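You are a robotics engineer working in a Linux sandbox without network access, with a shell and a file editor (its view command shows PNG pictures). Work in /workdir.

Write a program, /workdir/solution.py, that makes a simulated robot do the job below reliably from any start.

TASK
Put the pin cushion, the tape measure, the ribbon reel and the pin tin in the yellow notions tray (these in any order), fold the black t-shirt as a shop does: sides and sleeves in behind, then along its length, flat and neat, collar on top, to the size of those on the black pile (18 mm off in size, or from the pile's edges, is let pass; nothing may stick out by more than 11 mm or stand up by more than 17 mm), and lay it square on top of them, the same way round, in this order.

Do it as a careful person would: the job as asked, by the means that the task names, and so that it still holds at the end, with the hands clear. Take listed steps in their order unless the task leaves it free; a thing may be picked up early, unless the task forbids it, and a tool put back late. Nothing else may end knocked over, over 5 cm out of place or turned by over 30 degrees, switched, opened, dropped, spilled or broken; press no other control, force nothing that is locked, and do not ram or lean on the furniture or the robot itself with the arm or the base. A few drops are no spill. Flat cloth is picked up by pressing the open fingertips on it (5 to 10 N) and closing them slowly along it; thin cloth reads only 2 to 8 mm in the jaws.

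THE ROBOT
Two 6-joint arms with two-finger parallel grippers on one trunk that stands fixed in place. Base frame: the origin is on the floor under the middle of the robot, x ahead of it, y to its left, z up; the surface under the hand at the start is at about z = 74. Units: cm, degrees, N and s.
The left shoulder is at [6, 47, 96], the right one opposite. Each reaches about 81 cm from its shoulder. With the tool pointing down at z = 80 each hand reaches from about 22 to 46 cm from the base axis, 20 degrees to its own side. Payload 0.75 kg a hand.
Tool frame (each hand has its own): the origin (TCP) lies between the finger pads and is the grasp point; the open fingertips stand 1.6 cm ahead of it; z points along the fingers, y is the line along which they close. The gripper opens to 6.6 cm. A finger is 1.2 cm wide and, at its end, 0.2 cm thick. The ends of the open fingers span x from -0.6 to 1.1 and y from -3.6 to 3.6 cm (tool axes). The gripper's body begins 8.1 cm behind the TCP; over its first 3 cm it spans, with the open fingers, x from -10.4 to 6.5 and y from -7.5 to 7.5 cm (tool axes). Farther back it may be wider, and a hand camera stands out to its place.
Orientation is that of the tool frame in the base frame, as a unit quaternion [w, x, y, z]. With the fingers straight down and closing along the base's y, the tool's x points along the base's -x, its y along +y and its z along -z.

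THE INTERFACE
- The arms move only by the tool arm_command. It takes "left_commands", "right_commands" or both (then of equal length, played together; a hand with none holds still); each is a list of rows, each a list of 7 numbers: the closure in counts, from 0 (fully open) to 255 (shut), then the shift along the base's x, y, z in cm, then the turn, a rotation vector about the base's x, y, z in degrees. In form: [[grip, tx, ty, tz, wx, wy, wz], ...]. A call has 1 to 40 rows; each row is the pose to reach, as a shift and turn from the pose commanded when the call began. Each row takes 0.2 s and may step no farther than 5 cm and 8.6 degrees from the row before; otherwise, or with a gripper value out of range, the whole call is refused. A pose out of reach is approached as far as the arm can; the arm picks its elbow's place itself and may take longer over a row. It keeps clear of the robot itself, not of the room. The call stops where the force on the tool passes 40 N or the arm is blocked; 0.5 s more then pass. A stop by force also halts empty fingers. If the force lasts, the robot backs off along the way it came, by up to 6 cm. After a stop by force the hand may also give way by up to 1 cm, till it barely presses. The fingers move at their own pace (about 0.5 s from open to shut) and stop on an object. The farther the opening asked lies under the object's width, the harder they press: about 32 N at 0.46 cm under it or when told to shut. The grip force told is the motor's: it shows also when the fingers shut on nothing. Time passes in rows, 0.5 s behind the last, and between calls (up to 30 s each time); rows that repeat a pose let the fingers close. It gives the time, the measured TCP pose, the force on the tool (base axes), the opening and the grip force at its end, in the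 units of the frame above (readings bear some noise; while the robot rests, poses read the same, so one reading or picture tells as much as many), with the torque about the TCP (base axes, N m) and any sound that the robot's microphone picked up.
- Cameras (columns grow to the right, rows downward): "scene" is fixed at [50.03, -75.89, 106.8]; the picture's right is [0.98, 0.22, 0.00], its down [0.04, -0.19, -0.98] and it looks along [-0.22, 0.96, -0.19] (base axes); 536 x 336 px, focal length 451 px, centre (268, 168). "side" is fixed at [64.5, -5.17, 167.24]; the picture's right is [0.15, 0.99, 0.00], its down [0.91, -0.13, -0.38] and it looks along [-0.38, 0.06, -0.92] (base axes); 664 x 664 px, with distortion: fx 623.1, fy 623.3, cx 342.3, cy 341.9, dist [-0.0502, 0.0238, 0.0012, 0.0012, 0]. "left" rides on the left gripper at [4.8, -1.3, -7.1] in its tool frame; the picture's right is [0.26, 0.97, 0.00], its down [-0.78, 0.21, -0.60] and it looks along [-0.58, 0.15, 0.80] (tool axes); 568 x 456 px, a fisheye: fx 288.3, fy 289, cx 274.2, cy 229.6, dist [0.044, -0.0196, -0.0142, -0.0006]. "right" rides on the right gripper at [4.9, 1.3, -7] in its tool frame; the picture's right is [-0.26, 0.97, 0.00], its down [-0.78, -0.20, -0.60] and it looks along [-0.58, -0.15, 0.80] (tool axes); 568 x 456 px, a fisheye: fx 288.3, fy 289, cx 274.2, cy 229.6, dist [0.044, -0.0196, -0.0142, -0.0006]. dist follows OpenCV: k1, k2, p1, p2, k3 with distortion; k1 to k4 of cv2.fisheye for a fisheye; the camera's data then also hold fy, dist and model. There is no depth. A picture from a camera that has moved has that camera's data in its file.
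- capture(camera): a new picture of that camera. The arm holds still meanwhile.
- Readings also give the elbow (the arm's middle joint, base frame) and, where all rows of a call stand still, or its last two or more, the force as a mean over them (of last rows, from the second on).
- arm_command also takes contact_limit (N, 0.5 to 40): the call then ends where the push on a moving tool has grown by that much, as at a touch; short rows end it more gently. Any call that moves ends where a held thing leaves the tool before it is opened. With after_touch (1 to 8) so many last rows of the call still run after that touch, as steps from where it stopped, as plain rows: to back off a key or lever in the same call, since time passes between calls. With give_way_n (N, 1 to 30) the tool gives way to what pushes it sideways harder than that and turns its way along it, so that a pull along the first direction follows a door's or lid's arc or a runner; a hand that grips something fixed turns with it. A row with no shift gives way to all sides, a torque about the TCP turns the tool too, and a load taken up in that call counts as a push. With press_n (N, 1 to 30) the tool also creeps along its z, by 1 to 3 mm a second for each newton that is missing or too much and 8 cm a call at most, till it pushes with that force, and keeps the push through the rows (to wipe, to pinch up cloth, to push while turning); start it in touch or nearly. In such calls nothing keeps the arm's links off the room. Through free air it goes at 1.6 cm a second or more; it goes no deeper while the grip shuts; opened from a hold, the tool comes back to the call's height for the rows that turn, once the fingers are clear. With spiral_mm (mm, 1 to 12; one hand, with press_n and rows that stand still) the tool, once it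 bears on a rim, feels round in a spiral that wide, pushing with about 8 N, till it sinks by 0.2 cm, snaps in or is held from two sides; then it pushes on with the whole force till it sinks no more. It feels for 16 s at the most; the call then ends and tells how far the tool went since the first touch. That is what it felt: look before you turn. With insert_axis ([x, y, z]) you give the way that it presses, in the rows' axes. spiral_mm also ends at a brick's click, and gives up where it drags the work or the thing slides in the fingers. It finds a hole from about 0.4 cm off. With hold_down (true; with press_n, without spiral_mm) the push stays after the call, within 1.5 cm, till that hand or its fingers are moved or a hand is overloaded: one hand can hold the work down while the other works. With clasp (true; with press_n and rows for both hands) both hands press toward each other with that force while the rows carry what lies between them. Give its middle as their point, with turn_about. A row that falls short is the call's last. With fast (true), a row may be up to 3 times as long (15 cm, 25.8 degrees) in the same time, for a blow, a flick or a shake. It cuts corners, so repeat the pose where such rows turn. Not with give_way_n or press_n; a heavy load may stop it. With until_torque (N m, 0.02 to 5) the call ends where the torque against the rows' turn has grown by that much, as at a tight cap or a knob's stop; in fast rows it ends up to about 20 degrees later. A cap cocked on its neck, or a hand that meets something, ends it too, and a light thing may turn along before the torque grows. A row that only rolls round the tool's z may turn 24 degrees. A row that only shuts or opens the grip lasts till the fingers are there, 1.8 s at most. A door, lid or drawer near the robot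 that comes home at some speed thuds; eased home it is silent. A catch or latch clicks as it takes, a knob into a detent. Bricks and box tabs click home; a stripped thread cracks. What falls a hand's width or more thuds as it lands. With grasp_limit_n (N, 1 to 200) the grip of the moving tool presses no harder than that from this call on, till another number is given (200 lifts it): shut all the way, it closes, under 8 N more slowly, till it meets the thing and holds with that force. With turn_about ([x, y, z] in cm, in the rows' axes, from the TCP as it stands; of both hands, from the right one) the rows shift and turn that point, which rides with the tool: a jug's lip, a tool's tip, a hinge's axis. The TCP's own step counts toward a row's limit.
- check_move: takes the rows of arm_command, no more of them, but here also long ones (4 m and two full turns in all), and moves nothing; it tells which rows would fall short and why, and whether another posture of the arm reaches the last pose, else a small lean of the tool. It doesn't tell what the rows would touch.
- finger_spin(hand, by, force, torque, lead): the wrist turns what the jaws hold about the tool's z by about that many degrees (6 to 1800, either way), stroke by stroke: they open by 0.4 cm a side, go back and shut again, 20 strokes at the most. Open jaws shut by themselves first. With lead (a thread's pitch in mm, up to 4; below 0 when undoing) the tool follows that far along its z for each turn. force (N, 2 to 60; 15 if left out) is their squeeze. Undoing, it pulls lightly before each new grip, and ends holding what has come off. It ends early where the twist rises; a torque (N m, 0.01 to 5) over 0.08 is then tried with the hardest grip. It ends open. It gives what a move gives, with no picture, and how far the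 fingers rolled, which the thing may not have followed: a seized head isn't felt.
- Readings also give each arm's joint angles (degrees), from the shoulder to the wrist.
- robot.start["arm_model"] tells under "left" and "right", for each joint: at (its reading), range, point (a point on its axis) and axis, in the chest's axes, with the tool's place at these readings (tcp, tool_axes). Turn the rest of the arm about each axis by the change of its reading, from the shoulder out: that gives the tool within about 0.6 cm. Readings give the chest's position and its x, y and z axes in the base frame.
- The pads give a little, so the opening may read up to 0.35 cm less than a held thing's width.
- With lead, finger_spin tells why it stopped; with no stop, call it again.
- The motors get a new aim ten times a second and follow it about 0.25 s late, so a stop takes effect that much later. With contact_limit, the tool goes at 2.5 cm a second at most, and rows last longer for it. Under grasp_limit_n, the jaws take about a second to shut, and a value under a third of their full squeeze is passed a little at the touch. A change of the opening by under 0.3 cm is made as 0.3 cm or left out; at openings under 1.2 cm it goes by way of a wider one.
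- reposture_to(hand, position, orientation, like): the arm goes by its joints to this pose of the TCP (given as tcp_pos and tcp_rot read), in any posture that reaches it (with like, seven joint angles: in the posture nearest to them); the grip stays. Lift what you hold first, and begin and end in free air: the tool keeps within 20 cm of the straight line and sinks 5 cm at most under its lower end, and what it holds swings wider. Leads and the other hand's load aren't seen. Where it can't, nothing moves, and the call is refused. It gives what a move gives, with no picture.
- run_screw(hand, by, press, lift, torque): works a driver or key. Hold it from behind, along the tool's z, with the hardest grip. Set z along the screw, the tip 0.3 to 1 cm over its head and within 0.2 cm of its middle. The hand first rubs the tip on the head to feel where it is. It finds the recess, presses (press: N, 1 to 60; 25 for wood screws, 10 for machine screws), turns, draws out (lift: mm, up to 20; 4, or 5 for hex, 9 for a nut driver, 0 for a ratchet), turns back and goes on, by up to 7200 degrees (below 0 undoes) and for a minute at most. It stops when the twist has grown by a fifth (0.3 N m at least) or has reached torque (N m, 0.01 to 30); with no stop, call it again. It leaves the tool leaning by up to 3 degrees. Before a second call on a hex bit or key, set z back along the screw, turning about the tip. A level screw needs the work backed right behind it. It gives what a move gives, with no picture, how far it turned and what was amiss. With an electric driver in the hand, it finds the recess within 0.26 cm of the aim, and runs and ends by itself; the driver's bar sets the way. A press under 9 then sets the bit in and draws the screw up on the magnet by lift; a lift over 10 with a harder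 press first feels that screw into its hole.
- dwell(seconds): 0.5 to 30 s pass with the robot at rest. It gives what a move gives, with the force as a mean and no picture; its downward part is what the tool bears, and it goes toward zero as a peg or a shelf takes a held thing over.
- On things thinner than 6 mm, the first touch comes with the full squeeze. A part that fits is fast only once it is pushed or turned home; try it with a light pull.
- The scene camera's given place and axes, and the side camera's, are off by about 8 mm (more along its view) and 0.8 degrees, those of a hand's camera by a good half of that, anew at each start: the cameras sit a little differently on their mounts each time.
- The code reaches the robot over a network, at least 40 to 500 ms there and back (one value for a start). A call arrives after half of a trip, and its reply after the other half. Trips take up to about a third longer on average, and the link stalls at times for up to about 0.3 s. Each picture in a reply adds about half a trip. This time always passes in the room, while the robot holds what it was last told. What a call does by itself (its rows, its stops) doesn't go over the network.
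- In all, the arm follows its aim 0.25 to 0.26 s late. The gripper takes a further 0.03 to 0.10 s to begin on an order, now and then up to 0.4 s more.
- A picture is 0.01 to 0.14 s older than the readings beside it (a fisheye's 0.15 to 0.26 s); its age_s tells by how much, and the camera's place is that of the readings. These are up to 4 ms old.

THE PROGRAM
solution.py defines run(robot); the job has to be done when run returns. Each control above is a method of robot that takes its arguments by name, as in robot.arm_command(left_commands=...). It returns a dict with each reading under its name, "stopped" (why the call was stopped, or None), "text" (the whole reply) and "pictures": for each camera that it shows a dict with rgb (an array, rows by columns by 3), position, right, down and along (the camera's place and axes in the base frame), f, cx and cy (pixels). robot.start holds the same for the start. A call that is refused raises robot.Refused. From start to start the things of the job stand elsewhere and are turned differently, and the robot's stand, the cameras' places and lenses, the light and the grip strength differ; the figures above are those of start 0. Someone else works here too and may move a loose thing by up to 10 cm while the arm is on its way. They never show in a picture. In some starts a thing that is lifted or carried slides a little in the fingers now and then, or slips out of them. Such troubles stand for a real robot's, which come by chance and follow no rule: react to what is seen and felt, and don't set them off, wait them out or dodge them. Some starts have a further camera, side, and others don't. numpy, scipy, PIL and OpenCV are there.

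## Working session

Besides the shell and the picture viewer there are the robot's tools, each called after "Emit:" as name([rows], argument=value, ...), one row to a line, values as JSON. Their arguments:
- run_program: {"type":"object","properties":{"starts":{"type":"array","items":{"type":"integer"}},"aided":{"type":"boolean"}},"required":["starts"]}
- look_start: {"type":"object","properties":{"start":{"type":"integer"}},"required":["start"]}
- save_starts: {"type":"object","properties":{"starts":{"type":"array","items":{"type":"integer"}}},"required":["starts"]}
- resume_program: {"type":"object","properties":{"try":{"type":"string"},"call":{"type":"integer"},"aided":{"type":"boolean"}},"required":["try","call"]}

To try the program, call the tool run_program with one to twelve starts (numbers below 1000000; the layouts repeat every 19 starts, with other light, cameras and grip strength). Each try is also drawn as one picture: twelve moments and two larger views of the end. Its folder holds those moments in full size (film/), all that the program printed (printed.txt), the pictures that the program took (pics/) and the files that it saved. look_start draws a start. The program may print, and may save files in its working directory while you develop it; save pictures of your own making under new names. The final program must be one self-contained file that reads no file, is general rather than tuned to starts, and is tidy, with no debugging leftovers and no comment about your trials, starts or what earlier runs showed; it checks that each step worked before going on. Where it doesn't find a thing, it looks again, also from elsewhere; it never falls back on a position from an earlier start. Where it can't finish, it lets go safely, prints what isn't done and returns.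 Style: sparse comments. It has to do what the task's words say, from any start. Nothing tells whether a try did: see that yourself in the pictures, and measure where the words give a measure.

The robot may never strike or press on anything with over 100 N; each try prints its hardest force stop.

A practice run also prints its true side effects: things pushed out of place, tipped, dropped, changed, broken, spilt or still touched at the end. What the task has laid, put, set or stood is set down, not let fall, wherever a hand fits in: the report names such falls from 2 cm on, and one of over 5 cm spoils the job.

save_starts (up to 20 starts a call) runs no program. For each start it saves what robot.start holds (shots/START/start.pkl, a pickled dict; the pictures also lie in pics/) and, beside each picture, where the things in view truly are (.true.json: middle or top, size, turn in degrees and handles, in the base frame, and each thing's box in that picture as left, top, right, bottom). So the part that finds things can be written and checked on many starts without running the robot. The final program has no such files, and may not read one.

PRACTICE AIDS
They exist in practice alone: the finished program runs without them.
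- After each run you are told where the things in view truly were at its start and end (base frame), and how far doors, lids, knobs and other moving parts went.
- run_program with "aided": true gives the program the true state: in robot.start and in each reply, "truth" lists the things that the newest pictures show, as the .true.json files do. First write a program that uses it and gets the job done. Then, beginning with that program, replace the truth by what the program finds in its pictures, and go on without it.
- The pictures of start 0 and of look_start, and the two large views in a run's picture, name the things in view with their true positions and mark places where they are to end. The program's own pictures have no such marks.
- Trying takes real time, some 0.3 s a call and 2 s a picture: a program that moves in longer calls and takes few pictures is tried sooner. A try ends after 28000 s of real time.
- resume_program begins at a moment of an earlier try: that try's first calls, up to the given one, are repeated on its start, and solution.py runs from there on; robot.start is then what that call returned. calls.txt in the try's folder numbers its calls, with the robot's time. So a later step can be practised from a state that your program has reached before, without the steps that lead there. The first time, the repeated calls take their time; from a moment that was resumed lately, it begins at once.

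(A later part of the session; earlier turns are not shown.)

Emit:
run_program(starts=[4011,4013,4015,4018,4019,4020,4021,4023,4025,4026,4027,4044])

```text
start 4011: the program ran to its end; ended at 711 s after 307 calls; force stops 0; side effects: none; picture: runs/051_start4011/film.png
truly, at the start (base frame, cm): pin cushion middle [42.5, 35.1, 75.6], turned -86.0 degrees; yellow notions tray top [59.3, 21.1, 74.4], turned 58.0 degrees; tape measure middle [42.1, 15.5, 75.0], turned -54.0 degrees; ribbon reel middle [37.0, 26.9, 75.1], turned -101.0 degrees; pin tin middle [30.9, 17.5, 75.0], turned -132.0 degrees; black t-shirt middle [54.2, -8.5, 77.0], its own corners (two of the hem, then the upper outer ends) [[46.5, -6.2, 74.2], [53.0, -11.3, 74.4], [52.7, -17.0, 74.1], [49.0, 0.6, 74.1]], the middle of its top edge [64.0, -11.4, 74.9], 18% lying open; notions tray middle [59.3, 21.1, 75.5], turned -122.0 degrees
truly, at the end (base frame, cm): pin cushion middle [61.3, 16.0, 76.0], turned -79.0 degrees; yellow notions tray top [59.8, 20.9, 74.4], turned 58.0 degrees; tape measure middle [65.1, 22.0, 75.4], turned -46.0 degrees; ribbon reel middle [55.8, 19.6, 75.5], turned -109.0 degrees; pin tin middle [59.6, 25.4, 75.4], turned -127.0 degrees; black t-shirt middle [41.1, -54.5, 81.3], its own corners (two of the hem, then the upper outer ends) [[50.1, -50.3, 80.6], [54.0, -59.1, 81.1], [42.0, -51.6, 82.0], [42.6, -57.4, 81.9]], the middle of its top edge [53.5, -52.2, 80.7], 29% lying open; folded black t-shirt middle [43.6, -54.5, 79.2], turned -83.0 degrees; folded black t-shirt middle [44.2, -53.5, 77.1], turned -85.0 degrees; folded black t-shirt middle [44.3, -53.5, 75.0], turned -86.0 degrees; notions tray middle [59.8, 20.9, 75.5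], turned -122.0 degrees

start 4013: the program ran to its end; ended at 1057 s after 494 calls; force stops 1, the hardest at 40 N; side effects: none; picture: runs/051_start4013/film.png
truly, at the start (base frame, cm): pin cushion middle [43.3, 22.3, 75.6], turned -124.0 degrees; yellow notions tray top [62.5, 7.5, 74.4], turned 89.0 degrees; tape measure middle [36.3, 7.7, 75.0], turned -33.0 degrees; ribbon reel middle [34.8, 20.1, 75.1], turned -114.0 degrees; pin tin middle [47.8, 2.2, 75.0], turned -110.0 degrees; black t-shirt middle [52.1, -31.8, 77.0], its own corners (two of the hem, then the upper outer ends) [[44.0, -32.1, 74.2], [51.8, -34.9, 74.4], [53.3, -40.4, 74.1], [44.2, -24.8, 74.1]], the middle of its top edge [62.3, -31.4, 74.9], 18% lying open; notions tray middle [62.5, 7.5, 75.5], turned -91.0 degrees
truly, at the end (base frame, cm): pin cushion middle [66.3, 4.1, 76.0], turned -99.0 degrees; yellow notions tray top [63.0, 7.2, 74.4], turned 90.0 degrees; tape measure middle [66.5, 11.0, 75.4], turned 19.0 degrees; ribbon reel middle [59.9, 3.9, 75.5], turned -82.0 degrees; pin tin middle [60.1, 10.7, 75.4], turned -94.0 degrees; black t-shirt middle [49.9, -60.1, 81.9], its own corners (two of the hem, then the upper outer ends) [[63.3, -57.1, 81.5], [62.5, -66.5, 81.1], [45.9, -61.4, 83.2], [48.8, -57.6, 81.9]], the middle of its top edge [55.1, -60.2, 82.5], 26% lying open; folded black t-shirt middle [54.8, -59.3, 79.2], turned -102.0 degrees; folded black t-shirt middle [54.8, -59.7, 77.1], turned -101.0 degrees
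Not done: folding the shirt and laying it on the pile (the shirt does not lie neatly on the pile)

start 4015: the program ran to its end; ended at 647 s after 329 calls; force stops 2, the hardest at 40 N; side effects: none; picture: runs/051_start4015/film.png
truly, at the start (base frame, cm): pin cushion middle [48.7, 32.9, 75.6], turned -174.0 degrees; yellow notions tray top [64.9, 28.1, 74.4], turned 121.0 degrees; tape measure middle [41.5, 11.0, 75.0], turned -36.0 degrees; ribbon reel middle [31.2, 25.5, 75.1], turned -104.0 degrees; pin tin middle [32.5, 14.0, 75.0], turned -56.0 degrees; black t-shirt middle [56.0, -20.3, 77.0], its own corners (two of the hem, then the upper outer ends) [[47.9, -19.8, 74.2], [55.4, -23.4, 74.4], [56.3, -29.0, 74.1], [48.9, -12.6, 74.1]], the middle of its top edge [66.2, -21.0, 74.9], 18% lying open; notions tray middle [64.9, 28.1, 75.5], turned -59.0 degrees
truly, at the end (base frame, cm): pin cushion middle [70.2, 26.9, 76.0], turned -134.0 degrees; yellow notions tray top [65.6, 28.0, 74.4], turned 121.0 degrees; tape measure middle [66.9, 33.4, 75.4], turned 37.0 degrees; ribbon reel middle [65.1, 23.7, 75.5], turned -43.0 degrees; pin tin middle [61.3, 29.3, 75.4], turned 28.0 degrees; black t-shirt middle [36.3, -46.9, 81.3], its own corners (two of the hem, then the upper outer ends) [[47.4, -43.2, 80.8], [46.6, -52.2, 82.0], [34.8, -42.3, 81.9], [36.9, -51.7, 81.5]], the middle of its top edge [48.9, -46.9, 80.4], 26% lying open; folded black t-shirt middle [37.4, -46.4, 79.2], turned -88.0 degrees; folded black t-shirt middle [38.1, -46.2, 77.1], turned -87.0 degrees; folded black t-shirt middle [38.3, -46.5, 75.0], turned -87.0 degrees; notions tray middle [65.6, 28.0, 75.5], turned -59.0 degrees

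start 4018: the program ran to its end; ended at 607 s after 298 calls; force stops 0; side effects: fold tee on the floor; picture: runs/051_start4018/film.png
truly, at the start (base frame, cm): pin cushion middle [41.3, 40.4, 75.6], turned -104.0 degrees; yellow notions tray top [55.1, 25.2, 74.4], turned 81.0 degrees; tape measure middle [31.7, 29.1, 75.0], turned 3.0 degrees; ribbon reel middle [33.3, 37.9, 75.1], turned -85.0 degrees; pin tin middle [30.8, 16.8, 75.0], turned -103.0 degrees; black t-shirt middle [55.9, -15.3, 77.0], its own corners (two of the hem, then the upper outer ends) [[47.9, -16.1, 74.2], [55.8, -18.4, 74.4], [57.8, -23.7, 74.1], [47.6, -8.9, 74.1]], the middle of its top edge [66.0, -14.1, 74.9], 18% lying open; notions tray middle [55.1, 25.2, 75.5], turned -99.0 degrees
truly, at the end (base frame, cm): pin cushion middle [58.3, 21.6, 76.0], turned -93.0 degrees; yellow notions tray top [55.2, 25.2, 74.4], turned 81.0 degrees; tape measure middle [59.1, 28.2, 75.4], turned 64.0 degrees; ribbon reel middle [52.2, 22.3, 75.5], turned -87.0 degrees; pin tin middle [52.8, 29.4, 75.4], turned -104.0 degrees; black t-shirt middle [23.2, 7.8, 4.4], its own corners (two of the hem, then the upper outer ends) [[7.5, 21.4, 4.8], [25.0, 12.8, 0.1], [23.3, 1.7, 6.6], [20.8, 11.5, 5.4]], the middle of its top edge [36.8, 12.1, 0.2], 32% lying open; folded black t-shirt middle [57.0, -41.7, 79.2], turned -111.0 degrees; folded black t-shirt middle [57.4, -42.2, 77.1], turned -109.0 degrees; notions tray middle [55.2, 25.2, 75.5], turned -99.0 degrees; folded black t-shirt middle [57.3, -42.2, 75.0], turned -109.0 degrees
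Not done: folding the shirt and laying it on the pile (the shirt is not to be seen)

start 4019: the program ran to its end; ended at 796 s after 395 calls; force stops 7, the hardest at 49 N; side effects: none; picture: runs/051_start4019/film.png
truly, at the start (base frame, cm): pin cushion middle [48.7, 24.2, 75.6], turned -123.0 degrees; yellow notions tray top [66.9, 18.6, 74.4], turned 56.0 degrees; tape measure middle [43.9, 3.9, 75.0], turned -24.0 degrees; ribbon reel middle [36.3, 14.5, 75.1], turned -65.0 degrees; pin tin middle [34.8, 5.1, 75.0], turned -149.0 degrees; black t-shirt middle [51.4, -23.0, 77.0], its own corners (two of the hem, then the upper outer ends) [[43.7, -20.8, 74.2], [50.3, -25.8, 74.4], [50.1, -31.6, 74.1], [46.1, -14.0, 74.1]], the middle of its top edge [61.3, -25.7, 74.9], 18% lying open; notions tray middle [66.9, 18.6, 75.5], turned -124.0 degrees
truly, at the end (base frame, cm): pin cushion middle [68.3, 13.6, 76.0], turned -138.0 degrees; yellow notions tray top [67.0, 18.3, 74.4], turned 56.0 degrees; tape measure middle [72.3, 19.2, 75.4], turned -12.0 degrees; ribbon reel middle [62.8, 17.3, 75.5], turned -62.0 degrees; pin tin middle [66.2, 23.1, 75.4], turned -128.0 degrees; black t-shirt middle [55.7, -63.9, 81.4], its own corners (two of the hem, then the upper outer ends) [[64.5, -57.2, 81.5], [69.3, -63.0, 80.8], [55.4, -61.2, 81.9], [53.3, -66.5, 80.7]], the middle of its top edge [66.8, -58.5, 80.8], 27% lying open

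start 4020: the program ran to its end; ended at 783 s after 388 calls; force stops 2, the hardest at 40 N; side effects: none; picture: runs/051_start4020/film.png
truly, at the start (base frame, cm): pin cushion middle [49.1, 27.0, 75.6], turned -77.0 degrees; yellow notions tray top [64.6, 17.8, 74.4], turned 106.0 degrees; tape measure middle [35.7, 10.1, 75.0], turned -7.0 degrees; ribbon reel middle [38.5, 23.8, 75.1], turned -91.0 degrees; pin tin middle [46.7, 4.4, 75.0], turned -7.0 degrees; black t-shirt middle [57.9, -27.8, 77.0], its own corners (two of the hem, then the upper outer ends) [[50.4, -25.1, 74.2], [56.6, -30.5, 74.4], [56.0, -36.2, 74.1], [53.2, -18.4, 74.1]], the middle of its top edge [67.6, -31.0, 74.9], 17% lying open
truly, at the end (base frame, cm): pin cushion middle [69.4, 15.3, 76.0], turned -47.0 degrees; yellow notions tray top [64.9, 17.6, 74.4], turned 106.0 degrees; tape measure middle [67.6, 22.2, 75.4], turned 56.0 degrees; ribbon reel middle [63.0, 13.7, 75.5], turned -51.0 degrees; pin tin middle [61.0, 19.9, 75.4], turned 12.0 degrees; black t-shirt middle [49.2, -65.0, 81.3], its own corners (two of the hem, then the upper outer ends) [[60.7, -63.1, 81.1], [58.0, -71.3, 81.0], [51.3, -61.3, 81.4], [48.0, -66.5, 80.7]], the middle of its top edge [61.4, -67.9, 80.4], 27% lying open

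start 4021: the program ran to its end; ended at 769 s after 344 calls; force stops 0; side effects: none; picture: runs/051_start4021/film.png
truly, at the start (base frame, cm): pin cushion middle [39.6, 26.7, 75.6], turned -80.0 degrees; yellow notions tray top [58.1, 24.5, 74.4], turned 63.0 degrees; tape measure middle [30.6, 8.0, 75.0], turned -65.0 degrees; ribbon reel middle [33.3, 19.4, 75.1], turned -96.0 degrees; pin tin middle [41.5, 5.8, 75.0], turned -82.0 degrees; black t-shirt middle [51.2, -27.8, 77.0], its own corners (two of the hem, then the upper outer ends) [[43.7, -25.1, 74.2], [49.9, -30.5, 74.4], [49.3, -36.2, 74.1], [46.5, -18.4, 74.1]], the middle of its top edge [60.9, -31.1, 74.9], 18% lying open; notions tray middle [58.1, 24.5, 75.5], turned -117.0 degrees
truly, at the end (base frame, cm): pin cushion middle [60.2, 19.9, 76.0], turned -85.0 degrees; yellow notions tray top [58.4, 24.5, 74.4], turned 63.0 degrees; tape measure middle [63.1, 25.9, 75.4], turned -37.0 degrees; ribbon reel middle [54.5, 22.6, 75.5], turned -87.0 degrees; pin tin middle [57.1, 28.9, 75.4], turned -31.0 degrees; black t-shirt middle [44.4, -64.7, 81.3], its own corners (two of the hem, then the upper outer ends) [[50.5, -54.0, 80.9], [57.7, -62.6, 80.6], [44.0, -63.3, 81.7], [47.5, -61.2, 81.9]], the middle of its top edge [54.0, -58.0, 80.7], 29% lying open; notions tray middle [58.4, 24.5, 75.5], turned -117.0 degrees; folded black t-shirt middle [44.3, -64.6, 79.2], turned -58.0 degrees; folded black t-shirt middle [44.9, -64.4, 77.1], turned -61.0 degrees

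start 4023: the program ran to its end; ended at 666 s after 342 calls; force stops 2, the hardest at 40 N; side effects: none; picture: runs/051_start4023/film.png
truly, at the start (base frame, cm): pin cushion middle [45.4, 21.3, 75.6], turned -101.0 degrees; yellow notions tray top [65.9, 19.9, 74.4], turned 82.0 degrees; tape measure middle [39.8, 12.6, 75.0], turned 60.0 degrees; ribbon reel middle [35.5, 27.9, 75.1], turned -14.0 degrees; pin tin middle [48.3, 2.0, 75.0], turned -127.0 degrees; black t-shirt middle [59.5, -19.9, 77.0], its own corners (two of the hem, then the upper outer ends) [[51.8, -17.7, 74.2], [58.4, -22.8, 74.4], [58.2, -28.5, 74.1], [54.2, -10.9, 74.1]], the middle of its top edge [69.4, -22.6, 74.9], 18% lying open; notions tray middle [65.9, 19.9, 75.5], turned -98.0 degrees
truly, at the end (base frame, cm): pin cushion middle [70.2, 16.1, 76.0], turned -84.0 degrees; yellow notions tray top [66.8, 19.8, 74.4], turned 82.0 degrees; tape measure middle [70.2, 23.1, 75.4], turned 102.0 degrees; ribbon reel middle [63.5, 16.8, 75.5], turned 1.0 degrees; pin tin middle [64.0, 23.6, 75.4], turned -99.0 degrees; black t-shirt middle [60.0, -71.4, 81.3], its own corners (two of the hem, then the upper outer ends) [[68.8, -64.5, 81.1], [72.2, -72.2, 81.2], [60.8, -66.3, 81.5], [59.6, -75.2, 81.2]], the middle of its top edge [71.9, -68.5, 80.7], 28% lying open

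start 4025: the program ran to its end; ended at 983 s after 445 calls; force stops 4, the hardest at 40 N; side effects: none; picture: runs/051_start4025/film.png
truly, at the start (base frame, cm): pin cushion middle [51.0, 27.4, 75.6], turned -80.0 degrees; yellow notions tray top [68.5, 17.7, 74.4], turned 123.0 degrees; tape measure middle [45.3, 17.7, 75.0], turned -6.0 degrees; ribbon reel middle [40.3, 31.6, 75.1], turned -85.0 degrees; pin tin middle [47.5, 10.4, 75.0], turned -79.0 degrees; black t-shirt middle [57.8, -22.8, 77.0], its own corners (two of the hem, then the upper outer ends) [[50.5, -19.6, 74.2], [56.3, -25.5, 74.4], [55.3, -31.1, 74.1], [53.7, -13.2, 74.1]], the middle of its top edge [67.2, -26.8, 74.9], 18% lying open; notions tray middle [68.5, 17.7, 75.5], turned -57.0 degrees
truly, at the end (base frame, cm): pin cushion middle [73.8, 16.8, 76.0], turned -33.0 degrees; yellow notions tray top [69.2, 17.5, 74.4], turned 123.0 degrees; tape measure middle [70.0, 22.4, 75.4], turned 62.0 degrees; ribbon reel middle [68.3, 13.0, 75.5], turned -40.0 degrees; pin tin middle [64.6, 18.6, 75.4], turned 29.0 degrees; black t-shirt middle [71.5, 0.1, 75.4], its own corners (two of the hem, then the upper outer ends) [[59.9, 1.6, 74.7], [60.4, -4.0, 74.8], [67.1, 2.2, 74.5], [70.2, -4.5, 75.1]], the middle of its top edge [59.0, -2.3, 74.2], 24% lying open
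Not done: folding the shirt and laying it on the pile (the folded shirt could not be taken up)

start 4026: the program ran to its end; ended at 724 s after 357 calls; force stops 2, the hardest at 40 N; side effects: none; picture: runs/051_start4026/film.png
truly, at the start (base frame, cm): pin cushion middle [48.5, 24.6, 75.6], turned -64.0 degrees; yellow notions tray top [64.3, 8.7, 74.4], turned 112.0 degrees; tape measure middle [46.1, 3.0, 75.0], turned 1.0 degrees; ribbon reel middle [36.6, 22.2, 75.1], turned -81.0 degrees; pin tin middle [36.0, 15.0, 75.0], turned -96.0 degrees; black t-shirt middle [52.7, -23.0, 77.0], its own corners (two of the hem, then the upper outer ends) [[45.1, -20.4, 74.2], [51.4, -25.8, 74.4], [51.0, -31.5, 74.1], [47.8, -13.7, 74.1]], the middle of its top edge [62.5, -26.1, 74.9], 18% lying open
truly, at the end (base frame, cm): pin cushion middle [69.9, 7.2, 76.0], turned -23.0 degrees; yellow notions tray top [65.4, 8.5, 74.4], turned 113.0 degrees; tape measure middle [66.9, 13.1, 75.4], turned 66.0 degrees; ribbon reel middle [63.8, 4.2, 75.5], turned -32.0 degrees; pin tin middle [61.1, 10.4, 75.4], turned -73.0 degrees; black t-shirt middle [59.1, -59.7, 81.4], its own corners (two of the hem, then the upper outer ends) [[68.4, -56.4, 82.1], [69.4, -63.5, 80.4], [61.4, -54.3, 82.3], [58.9, -60.7, 81.4]], the middle of its top edge [70.4, -61.2, 80.5], 26% lying open

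start 4027: the program ran to its end; ended at 660 s after 327 calls; force stops 1, the hardest at 40 N; side effects: none; picture: runs/051_start4027/film.png
truly, at the start (base frame, cm): pin cushion middle [43.1, 22.7, 75.6], turned -127.0 degrees; yellow notions tray top [58.4, 4.7, 74.4], turned 102.0 degrees; tape measure middle [39.1, 0.7, 75.0], turned 89.0 degrees; ribbon reel middle [30.1, 12.5, 75.1], turned -110.0 degrees; pin tin middle [30.0, 2.0, 75.0], turned -36.0 degrees; black t-shirt middle [53.2, -22.9, 77.0], its own corners (two of the hem, then the upper outer ends) [[45.2, -23.7, 74.2], [53.2, -25.9, 74.4], [55.2, -31.3, 74.1], [44.8, -16.5, 74.1]], the middle of its top edge [63.3, -21.6, 74.9], 18% lying open; notions tray middle [58.4, 4.7, 75.5], turned -78.0 degrees
truly, at the end (base frame, cm): pin cushion middle [63.6, 2.3, 76.0], turned -90.0 degrees; yellow notions tray top [58.8, 4.6, 74.4], turned 102.0 degrees; tape measure middle [61.1, 8.9, 75.4], turned 153.0 degrees; ribbon reel middle [56.7, 1.1, 75.5], turned -52.0 degrees; pin tin middle [55.3, 7.3, 75.4], turned 8.0 degrees; black t-shirt middle [39.9, -66.6, 81.3], its own corners (two of the hem, then the upper outer ends) [[50.3, -62.8, 81.1], [50.9, -73.5, 80.9], [41.8, -61.8, 81.1], [40.4, -69.8, 80.7]], the middle of its top edge [52.1, -68.3, 80.0], 29% lying open; folded black t-shirt middle [40.1, -66.5, 79.2], turned -98.0 degrees; folded black t-shirt middle [40.5, -66.8, 77.1], turned -99.0 degrees

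start 4044: the program ran to its end; ended at 1112 s after 464 calls; force stops 1, the hardest at 40 N; side effects: none; picture: runs/051_start4044/film.png
truly, at the start (base frame, cm): pin cushion middle [50.9, 27.4, 75.6], turned -80.0 degrees; yellow notions tray top [68.5, 17.7, 74.4], turned 123.0 degrees; tape measure middle [45.3, 17.7, 75.0], turned -6.0 degrees; ribbon reel middle [40.3, 31.6, 75.1], turned -85.0 degrees; pin tin middle [47.5, 10.4, 75.0], turned -79.0 degrees; black t-shirt middle [57.8, -22.8, 77.0], its own corners (two of the hem, then the upper outer ends) [[50.5, -19.6, 74.2], [56.3, -25.5, 74.4], [55.3, -31.1, 74.1], [53.7, -13.2, 74.1]], the middle of its top edge [67.3, -26.8, 74.9], 18% lying open; notions tray middle [68.5, 17.7, 75.5], turned -57.0 degrees
truly, at the end (base frame, cm): pin cushion middle [74.0, 17.1, 76.0], turned -33.0 degrees; yellow notions tray top [69.1, 17.5, 74.4], turned 123.0 degrees; tape measure middle [70.1, 22.9, 75.4], turned 59.0 degrees; ribbon reel middle [68.6, 13.3, 75.5], turned -40.0 degrees; pin tin middle [64.7, 18.9, 75.4], turned 28.0 degrees; black t-shirt middle [60.6, -51.8, 81.4], its own corners (two of the hem, then the upper outer ends) [[72.9, -54.4, 81.0], [70.3, -61.0, 81.2], [65.2, -46.3, 81.5], [56.7, -58.2, 81.2]], the middle of its top edge [70.3, -58.5, 81.5], 25% lying open; folded black t-shirt middle [62.2, -52.6, 79.2], turned -121.0 degrees
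```

```bash
cd /workdir; for d in runs/051*; do echo "== $d"; grep -h "SLIP\|FAILED\|TAKE\|TOP \|TAUT\|ONPILE\|FLAT\|BUNDLE\|STRIP\|TEXT" $d/log.txt | cut -c1-150 | grep -v "BUNDLE" ; done
```

```text
== runs/051_start4011
[1076] FLAT
[1518] STRIP [51.63, 0.25] -1.13 48.84 20.14 {'left': -24.25, 'right': -24.24} [[9.8, 10.0, 10.2, 10.1, 10.1, 10.3, 10.2, 10.1, 10.0, 10.0, 9.9], [9.4
[2190] TAKE -12 [[-8.27, 5.79], [-8.27, -6.83]] [0.7, 0.7]
[2190] TOP [37.45, -2.4, 2.37] [-1.91, 0.66, -3.88]
[2238] TAUT 10.31 9.27
[2694] ONPILE [0.13, 0.6] 0.16 [20.54, 22.05] 1.09 [-2.88, 1.63]
== runs/051_start4013
[3975] FLAT
[4309] STRIP [55.15, 0.15] 1.22 49.73 19.02 {'left': -24.71, 'right': -24.42} [[9.1, 9.5, 9.6, 9.4, 9.4, 9.5, 9.6, 9.7, 9.8, 9.6, 9.7], [8.9, 9.1, 9.6
[4899] TEXT ['stops so far: 1, the hardest at 40 N', 'stopped in row 4 (left hand): the force on the tool passed its limit at 40 N (the readings are f
[4911] TAKE missed [6.59, 6.55]
[4945] TAKE -12 [[-7.47, 6.0], [-7.47, -6.92]] [0.5, 0.5]
[4945] TOP [36.96, -1.93, -7.81] [-2.14, 0.61, -2.76]
[4982] TAUT 10.15 9.17
[5508] ONPILE [-0.49, 0.05] 4.12 [21.13, 21.06] 0.59 0
[5511] SLIP the shirt does not lie neatly on the pile
[5515] FAILED folding the shirt and laying it on the pile Traceback (most recent call last):
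== runs/051_start4015
[1123] FLAT
[1511] STRIP [51.31, 0.05] 1.64 49.76 20.01 {'left': -24.61, 'right': -24.74} [[9.1, 9.8, 9.9, 10.0, 9.8, 9.9, 10.4, 10.5, 10.6, 10.4, 9.9], [9.6, 9.7
[2036] TEXT ['stops so far: 1, the hardest at 40 N', 'stopped in row 2 (left hand): the force on the tool passed its limit at 40 N (the readings are f
[2042] TAKE missed [6.6, 6.57]
[2064] TEXT ['stops so far: 2, the hardest at 40 N', 'stopped in row 4 (left hand): the force on the tool passed its limit at 40 N (the readings are f
[2079] TAKE missed [6.6, 6.57]
[2112] TAKE -21 [[-6.79, 6.23], [-6.79, -5.78]] [0.69, 0.4]
[2112] TOP [38.47, -1.61, -2.72] [-2.04, 0.64, -2.62]
[2155] TAUT 9.86 8.66
[2592] ONPILE [0.68, -0.09] 2.46 [22.32, 20.63] 0.88 [-1.66, -0.02]
== runs/051_start4018
[1110] FLAT
[1537] STRIP [51.4, 0.67] 0.23 49.25 20.53 {'left': -24.57, 'right': -24.33} [[10.4, 10.7, 10.7, 10.4, 10.5, 10.5, 10.2, 10.2, 9.9, 9.9, 10.0], [10.3,
[2103] TAKE -9 [[-8.49, 6.38], [-8.49, -7.13]] [0.61, 0.56]
[2103] TOP [38.44, -1.77, 0.97] [-2.24, 0.71, -3.23]
[2158] TAUT 11.04 9.99
[2212] TEXT ['stopped in row 19 (right hand): the held thing left the tool; the commanded pose is now the measured one']
[2310] SLIP the shirt slipped from the fingers
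[2477] FAILED folding the shirt and laying it on the pile Traceback (most recent call last):
== runs/051_start4019
[1038] FLAT
[1458] STRIP [54.4, 0.09] -0.23 49.23 19.5 {'left': -24.04, 'right': -24.58} [[9.6, 9.9, 9.9, 9.6, 9.6, 9.3, 9.5, 9.8, 9.8, 10.4, 10.4], [9.0, 9.6, 9.
[2053] TAKE -12 [[-7.92, 5.98], [-7.92, -6.06]] [0.7, 0.74]
[2053] TOP [38.4, -2.64, 2.09] [-1.96, 0.72, -3.77]
[2085] TAUT 9.76 8.58
[2509] ONPILE [-0.08, 0.22] 0.14 [22.94, 20.38] 1.05 [-2.49, 0.24]
[2769] TEXT ['stops so far: 1, the hardest at 43 N', 'stopped in row 11 (right hand): the force on the tool passed its limit at 43 N (the readings are
[2790] TEXT ['stops so far: 2, the hardest at 43 N', 'stopped in row 11 (right hand): the force on the tool passed its limit at 40 N (the readings are
[2803] TEXT ["right hand out of reach, approached as far as the arm can: row 11 (row 11: the arm would meet the robot's body; short by 1.9 cm and 0.0 
[2804] TEXT ["right hand out of reach, approached as far as the arm can: row 1 (row 1: the arm would meet the robot's body; short by 2.4 cm and 0.0 de
[2814] TEXT ["right hand out of reach, approached as far as the arm can: row 10 (row 10: the arm would meet the robot's body; short by 1.1 cm and 0.0 
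[2815] TEXT ["right hand out of reach, approached as far as the arm can: row 1 (row 1: the arm would meet the robot's body; short by 2.5 cm and 1.0 de
[2834] TEXT ['stops so far: 3, the hardest at 43 N', 'stopped in row 11 (right hand): the force on the tool passed its limit at 40 N (the readings are
[2857] TEXT ['stops so far: 4, the hardest at 46 N', 'stopped in row 11 (right hand): the force on the tool passed its limit at 46 N (the readings are
[2993] TEXT ['stops so far: 5, the hardest at 46 N', 'stopped in row 11 (right hand): the force on the tool passed its limit at 45 N (the readings are
[3013] TEXT ['stops so far: 6, the hardest at 46 N', 'stopped in row 11 (right hand): the force on the tool passed its limit at 44 N (the readings are
[3153] TEXT ['stops so far: 7, the hardest at 49 N', 'stopped in row 11 (right hand): the force on the tool passed its limit at 49 N (the readings are
== runs/051_start4020
[2196] FLAT
[2575] STRIP [54.37, 0.51] -0.26 48.62 19.87 {'left': -24.31, 'right': -23.94} [[9.8, 10.1, 10.4, 10.4, 10.1, 10.0, 10.0, 10.0, 9.7, 9.4, 9.0], [9.7, 
[3154] TEXT ['stops so far: 1, the hardest at 40 N', 'stopped in row 3 (right hand): the force on the tool passed its limit at 40 N (the readings are 
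[3160] TAKE missed [6.59, 6.59]
[3191] TAKE -12 [[-7.54, 5.82], [-7.54, -6.2]] [0.78, 0.48]
[3191] TOP [38.59, -3.34, -2.34] [-2.05, 0.62, -3.6]
[3222] TAUT 10.09 8.92
[3490] ONPILE [-0.14, 0.36] -0.82 [22.67, 20.68] 0.54 [-2.69, 0.08]
[3524] TEXT ['stops so far: 2, the hardest at 40 N', 'stopped in row 15 (left hand): the force on the tool passed its limit at 40 N (the readings are 
== runs/051_start4021
[1574] FLAT
[1968] STRIP [51.34, 0.76] 0.55 49.04 19.54 {'left': -24.07, 'right': -24.52} [[10.2, 10.2, 10.0, 9.4, 9.5, 9.5, 9.5, 9.6, 9.9, 10.3, 10.6], [8.7, 9.3
[2693] TAKE -15 [[-7.51, 5.88], [-7.51, -6.72]] [0.68, 0.73]
[2693] TOP [39.23, -1.99, 0.73] [-2.1, 0.65, -2.57]
[2747] TAUT 10.27 9.2
[3142] ONPILE [0.46, 0.79] 0.01 [23.05, 21.72] 1.5 [-1.3, 0.57]
== runs/051_start4023
[ 362] TEXT ['stops so far: 1, the hardest at 40 N', 'stopped in row 2 (left hand): the force on the tool passed its limit at 40 N (the readings are f
[1132] FLAT
[1587] STRIP [54.88, 0.36] 2.63 50.29 19.37 {'left': -24.79, 'right': -24.88} [[9.6, 9.8, 9.7, 9.6, 9.5, 9.6, 9.5, 9.7, 9.6, 10.1, 10.3], [9.3, 9.7, 9
[2172] TEXT ['stops so far: 2, the hardest at 40 N', 'stopped in row 18 (right hand): the force on the tool passed its limit at 40 N (the readings are
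[2227] TAKE -12 [[-8.87, 6.38], [-8.87, -6.53]] [0.68, 0.67]
[2227] TOP [39.19, -1.96, -2.26] [-2.07, 0.75, -3.21]
[2280] TAUT 10.37 9.43
[2736] ONPILE [-0.06, 0.16] 2.58 [23.05, 22.18] 0.83 [-2.08, -0.18]
== runs/051_start4025
[2989] TEXT ['stopped in row 7 (right hand): the held thing left the tool; the commanded pose is now the measured one']
[2989] SLIP the shirt slipped from the fingers
[3436] FLAT
[3668] STRIP [59.47, 0.48] 1.87 49.33 19.44 {'left': -24.51, 'right': -23.8} [[8.9, 9.3, 9.4, 9.9, 10.3, 10.1, 10.0, 10.1, 9.9, 9.7, 9.6], [9.8, 9.6, 
[4190] TEXT ['stops so far: 1, the hardest at 40 N', 'stopped in row 4 (right hand): the force on the tool passed its limit at 40 N (the readings are 
[4202] TAKE missed [6.57, 6.6]
[4227] TEXT ['stops so far: 2, the hardest at 40 N', 'stopped in row 2 (left hand): the force on the tool passed its limit at 40 N (the readings are f
[4237] TAKE missed [6.6, 6.6]
[4269] TEXT ['stops so far: 3, the hardest at 40 N', 'stopped in row 4 (left hand): the force on the tool passed its limit at 40 N (the readings are f
[4283] TAKE missed [6.57, 6.6]
[4306] TEXT ['stops so far: 4, the hardest at 40 N', 'stopped in row 2 (left hand): the force on the tool passed its limit at 40 N (the readings are f
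[4310] TAKE missed [6.6, 6.6]
[4312] SLIP the folded shirt could not be taken up
[4319] FAILED folding the shirt and laying it on the pile Traceback (most recent call last):
== runs/051_start4026
[1639] FLAT
[2008] STRIP [55.69, -0.28] 3.37 49.17 19.29 {'left': -24.32, 'right': -24.53} [[9.7, 10.0, 9.9, 10.1, 9.8, 9.7, 9.7, 9.6, 9.5, 9.5, 9.4], [9.5, 9.6, 
[2540] TEXT ['stops so far: 1, the hardest at 40 N', 'stopped in row 18 (right hand): the force on the tool passed its limit at 40 N (the readings are
[2635] TEXT ['stops so far: 2, the hardest at 40 N', 'stopped in row 5 (left hand): the force on the tool passed its limit at 40 N (the readings are f
[2648] TAKE missed [6.6, 6.6]
[2689] TAKE -21 [[-6.73, 5.11], [-6.73, -6.0]] [0.74, 0.68]
[2689] TOP [40.33, -2.64, 1.67] [-2.06, 0.68, -4.0]
[2742] TAUT 9.95 8.16
[3151] ONPILE [0.21, 0.46] 1.26 [24.31, 20.69] 1.03 [-1.12, -0.26]
== runs/051_start4027
[1008] FLAT
[1478] STRIP [52.3, -0.3] -0.74 48.43 20.09 {'left': -23.81, 'right': -24.21} [[10.2, 10.1, 10.1, 9.7, 9.7, 9.9, 9.9, 10.1, 10.4, 10.6, 10.6], [9.0, 9
[2076] TEXT ['stops so far: 1, the hardest at 40 N', 'stopped in row 16 (right hand): the force on the tool passed its limit at 40 N (the readings are
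[2156] TAKE missed [0.53, 0.38]
[2220] TAKE -21 [[-6.71, 5.69], [-6.71, -6.31]] [0.65, 0.65]
[2220] TOP [39.59, -2.78, 0.74] [-2.09, 0.65, -3.58]
[2284] TAUT 9.93 9.11
[2715] ONPILE [0.3, 0.48] 0.53 [23.01, 21.75] 1.51 [-0.96, -0.51]
== runs/051_start4044
[1332] TEXT ['stopped in row 3 (right hand): the held thing left the tool; the commanded pose is now the measured one']
[1332] SLIP the shirt slipped from the fingers
[1914] FLAT
[2312] STRIP [59.35, -0.37] 0.02 48.6 18.3 {'left': -24.3, 'right': -23.7} [[8.8, 9.1, 9.1, 9.1, 9.1, 9.1, 9.1, 9.1, 9.1, 9.4, 9.4], [8.9, 9.2, 9.2, 9
[2494] SLIP the shirt is not folded to size
[3430] FLAT
[3686] STRIP [59.68, -0.33] 2.2 49.64 18.51 {'left': -24.69, 'right': -24.33} [[8.4, 8.8, 9.0, 9.1, 9.3, 9.4, 9.3, 9.4, 9.3, 9.4, 9.6], [8.8, 8.9, 9.1
[4228] TEXT ['stops so far: 1, the hardest at 40 N', 'stopped in row 2 (right hand): the force on the tool passed its limit at 40 N (the readings are 
[4241] TAKE missed [6.6, 6.58]
[4288] TAKE -30 [[-7.46, 5.19], [-7.46, -5.8]] [0.69, 0.68]
[4288] TOP [42.44, -2.02, -0.42] [-2.19, 0.69, -2.94]
[4350] TAUT 9.33 8.3
[4740] ONPILE [-0.25, 0.01] 2.87 [22.19, 20.15] 0.6 [-2.5, -0.12]
```

```bash
cd /workdir; C=6 python tmp/top.py 051
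```

```text
(no output)
```

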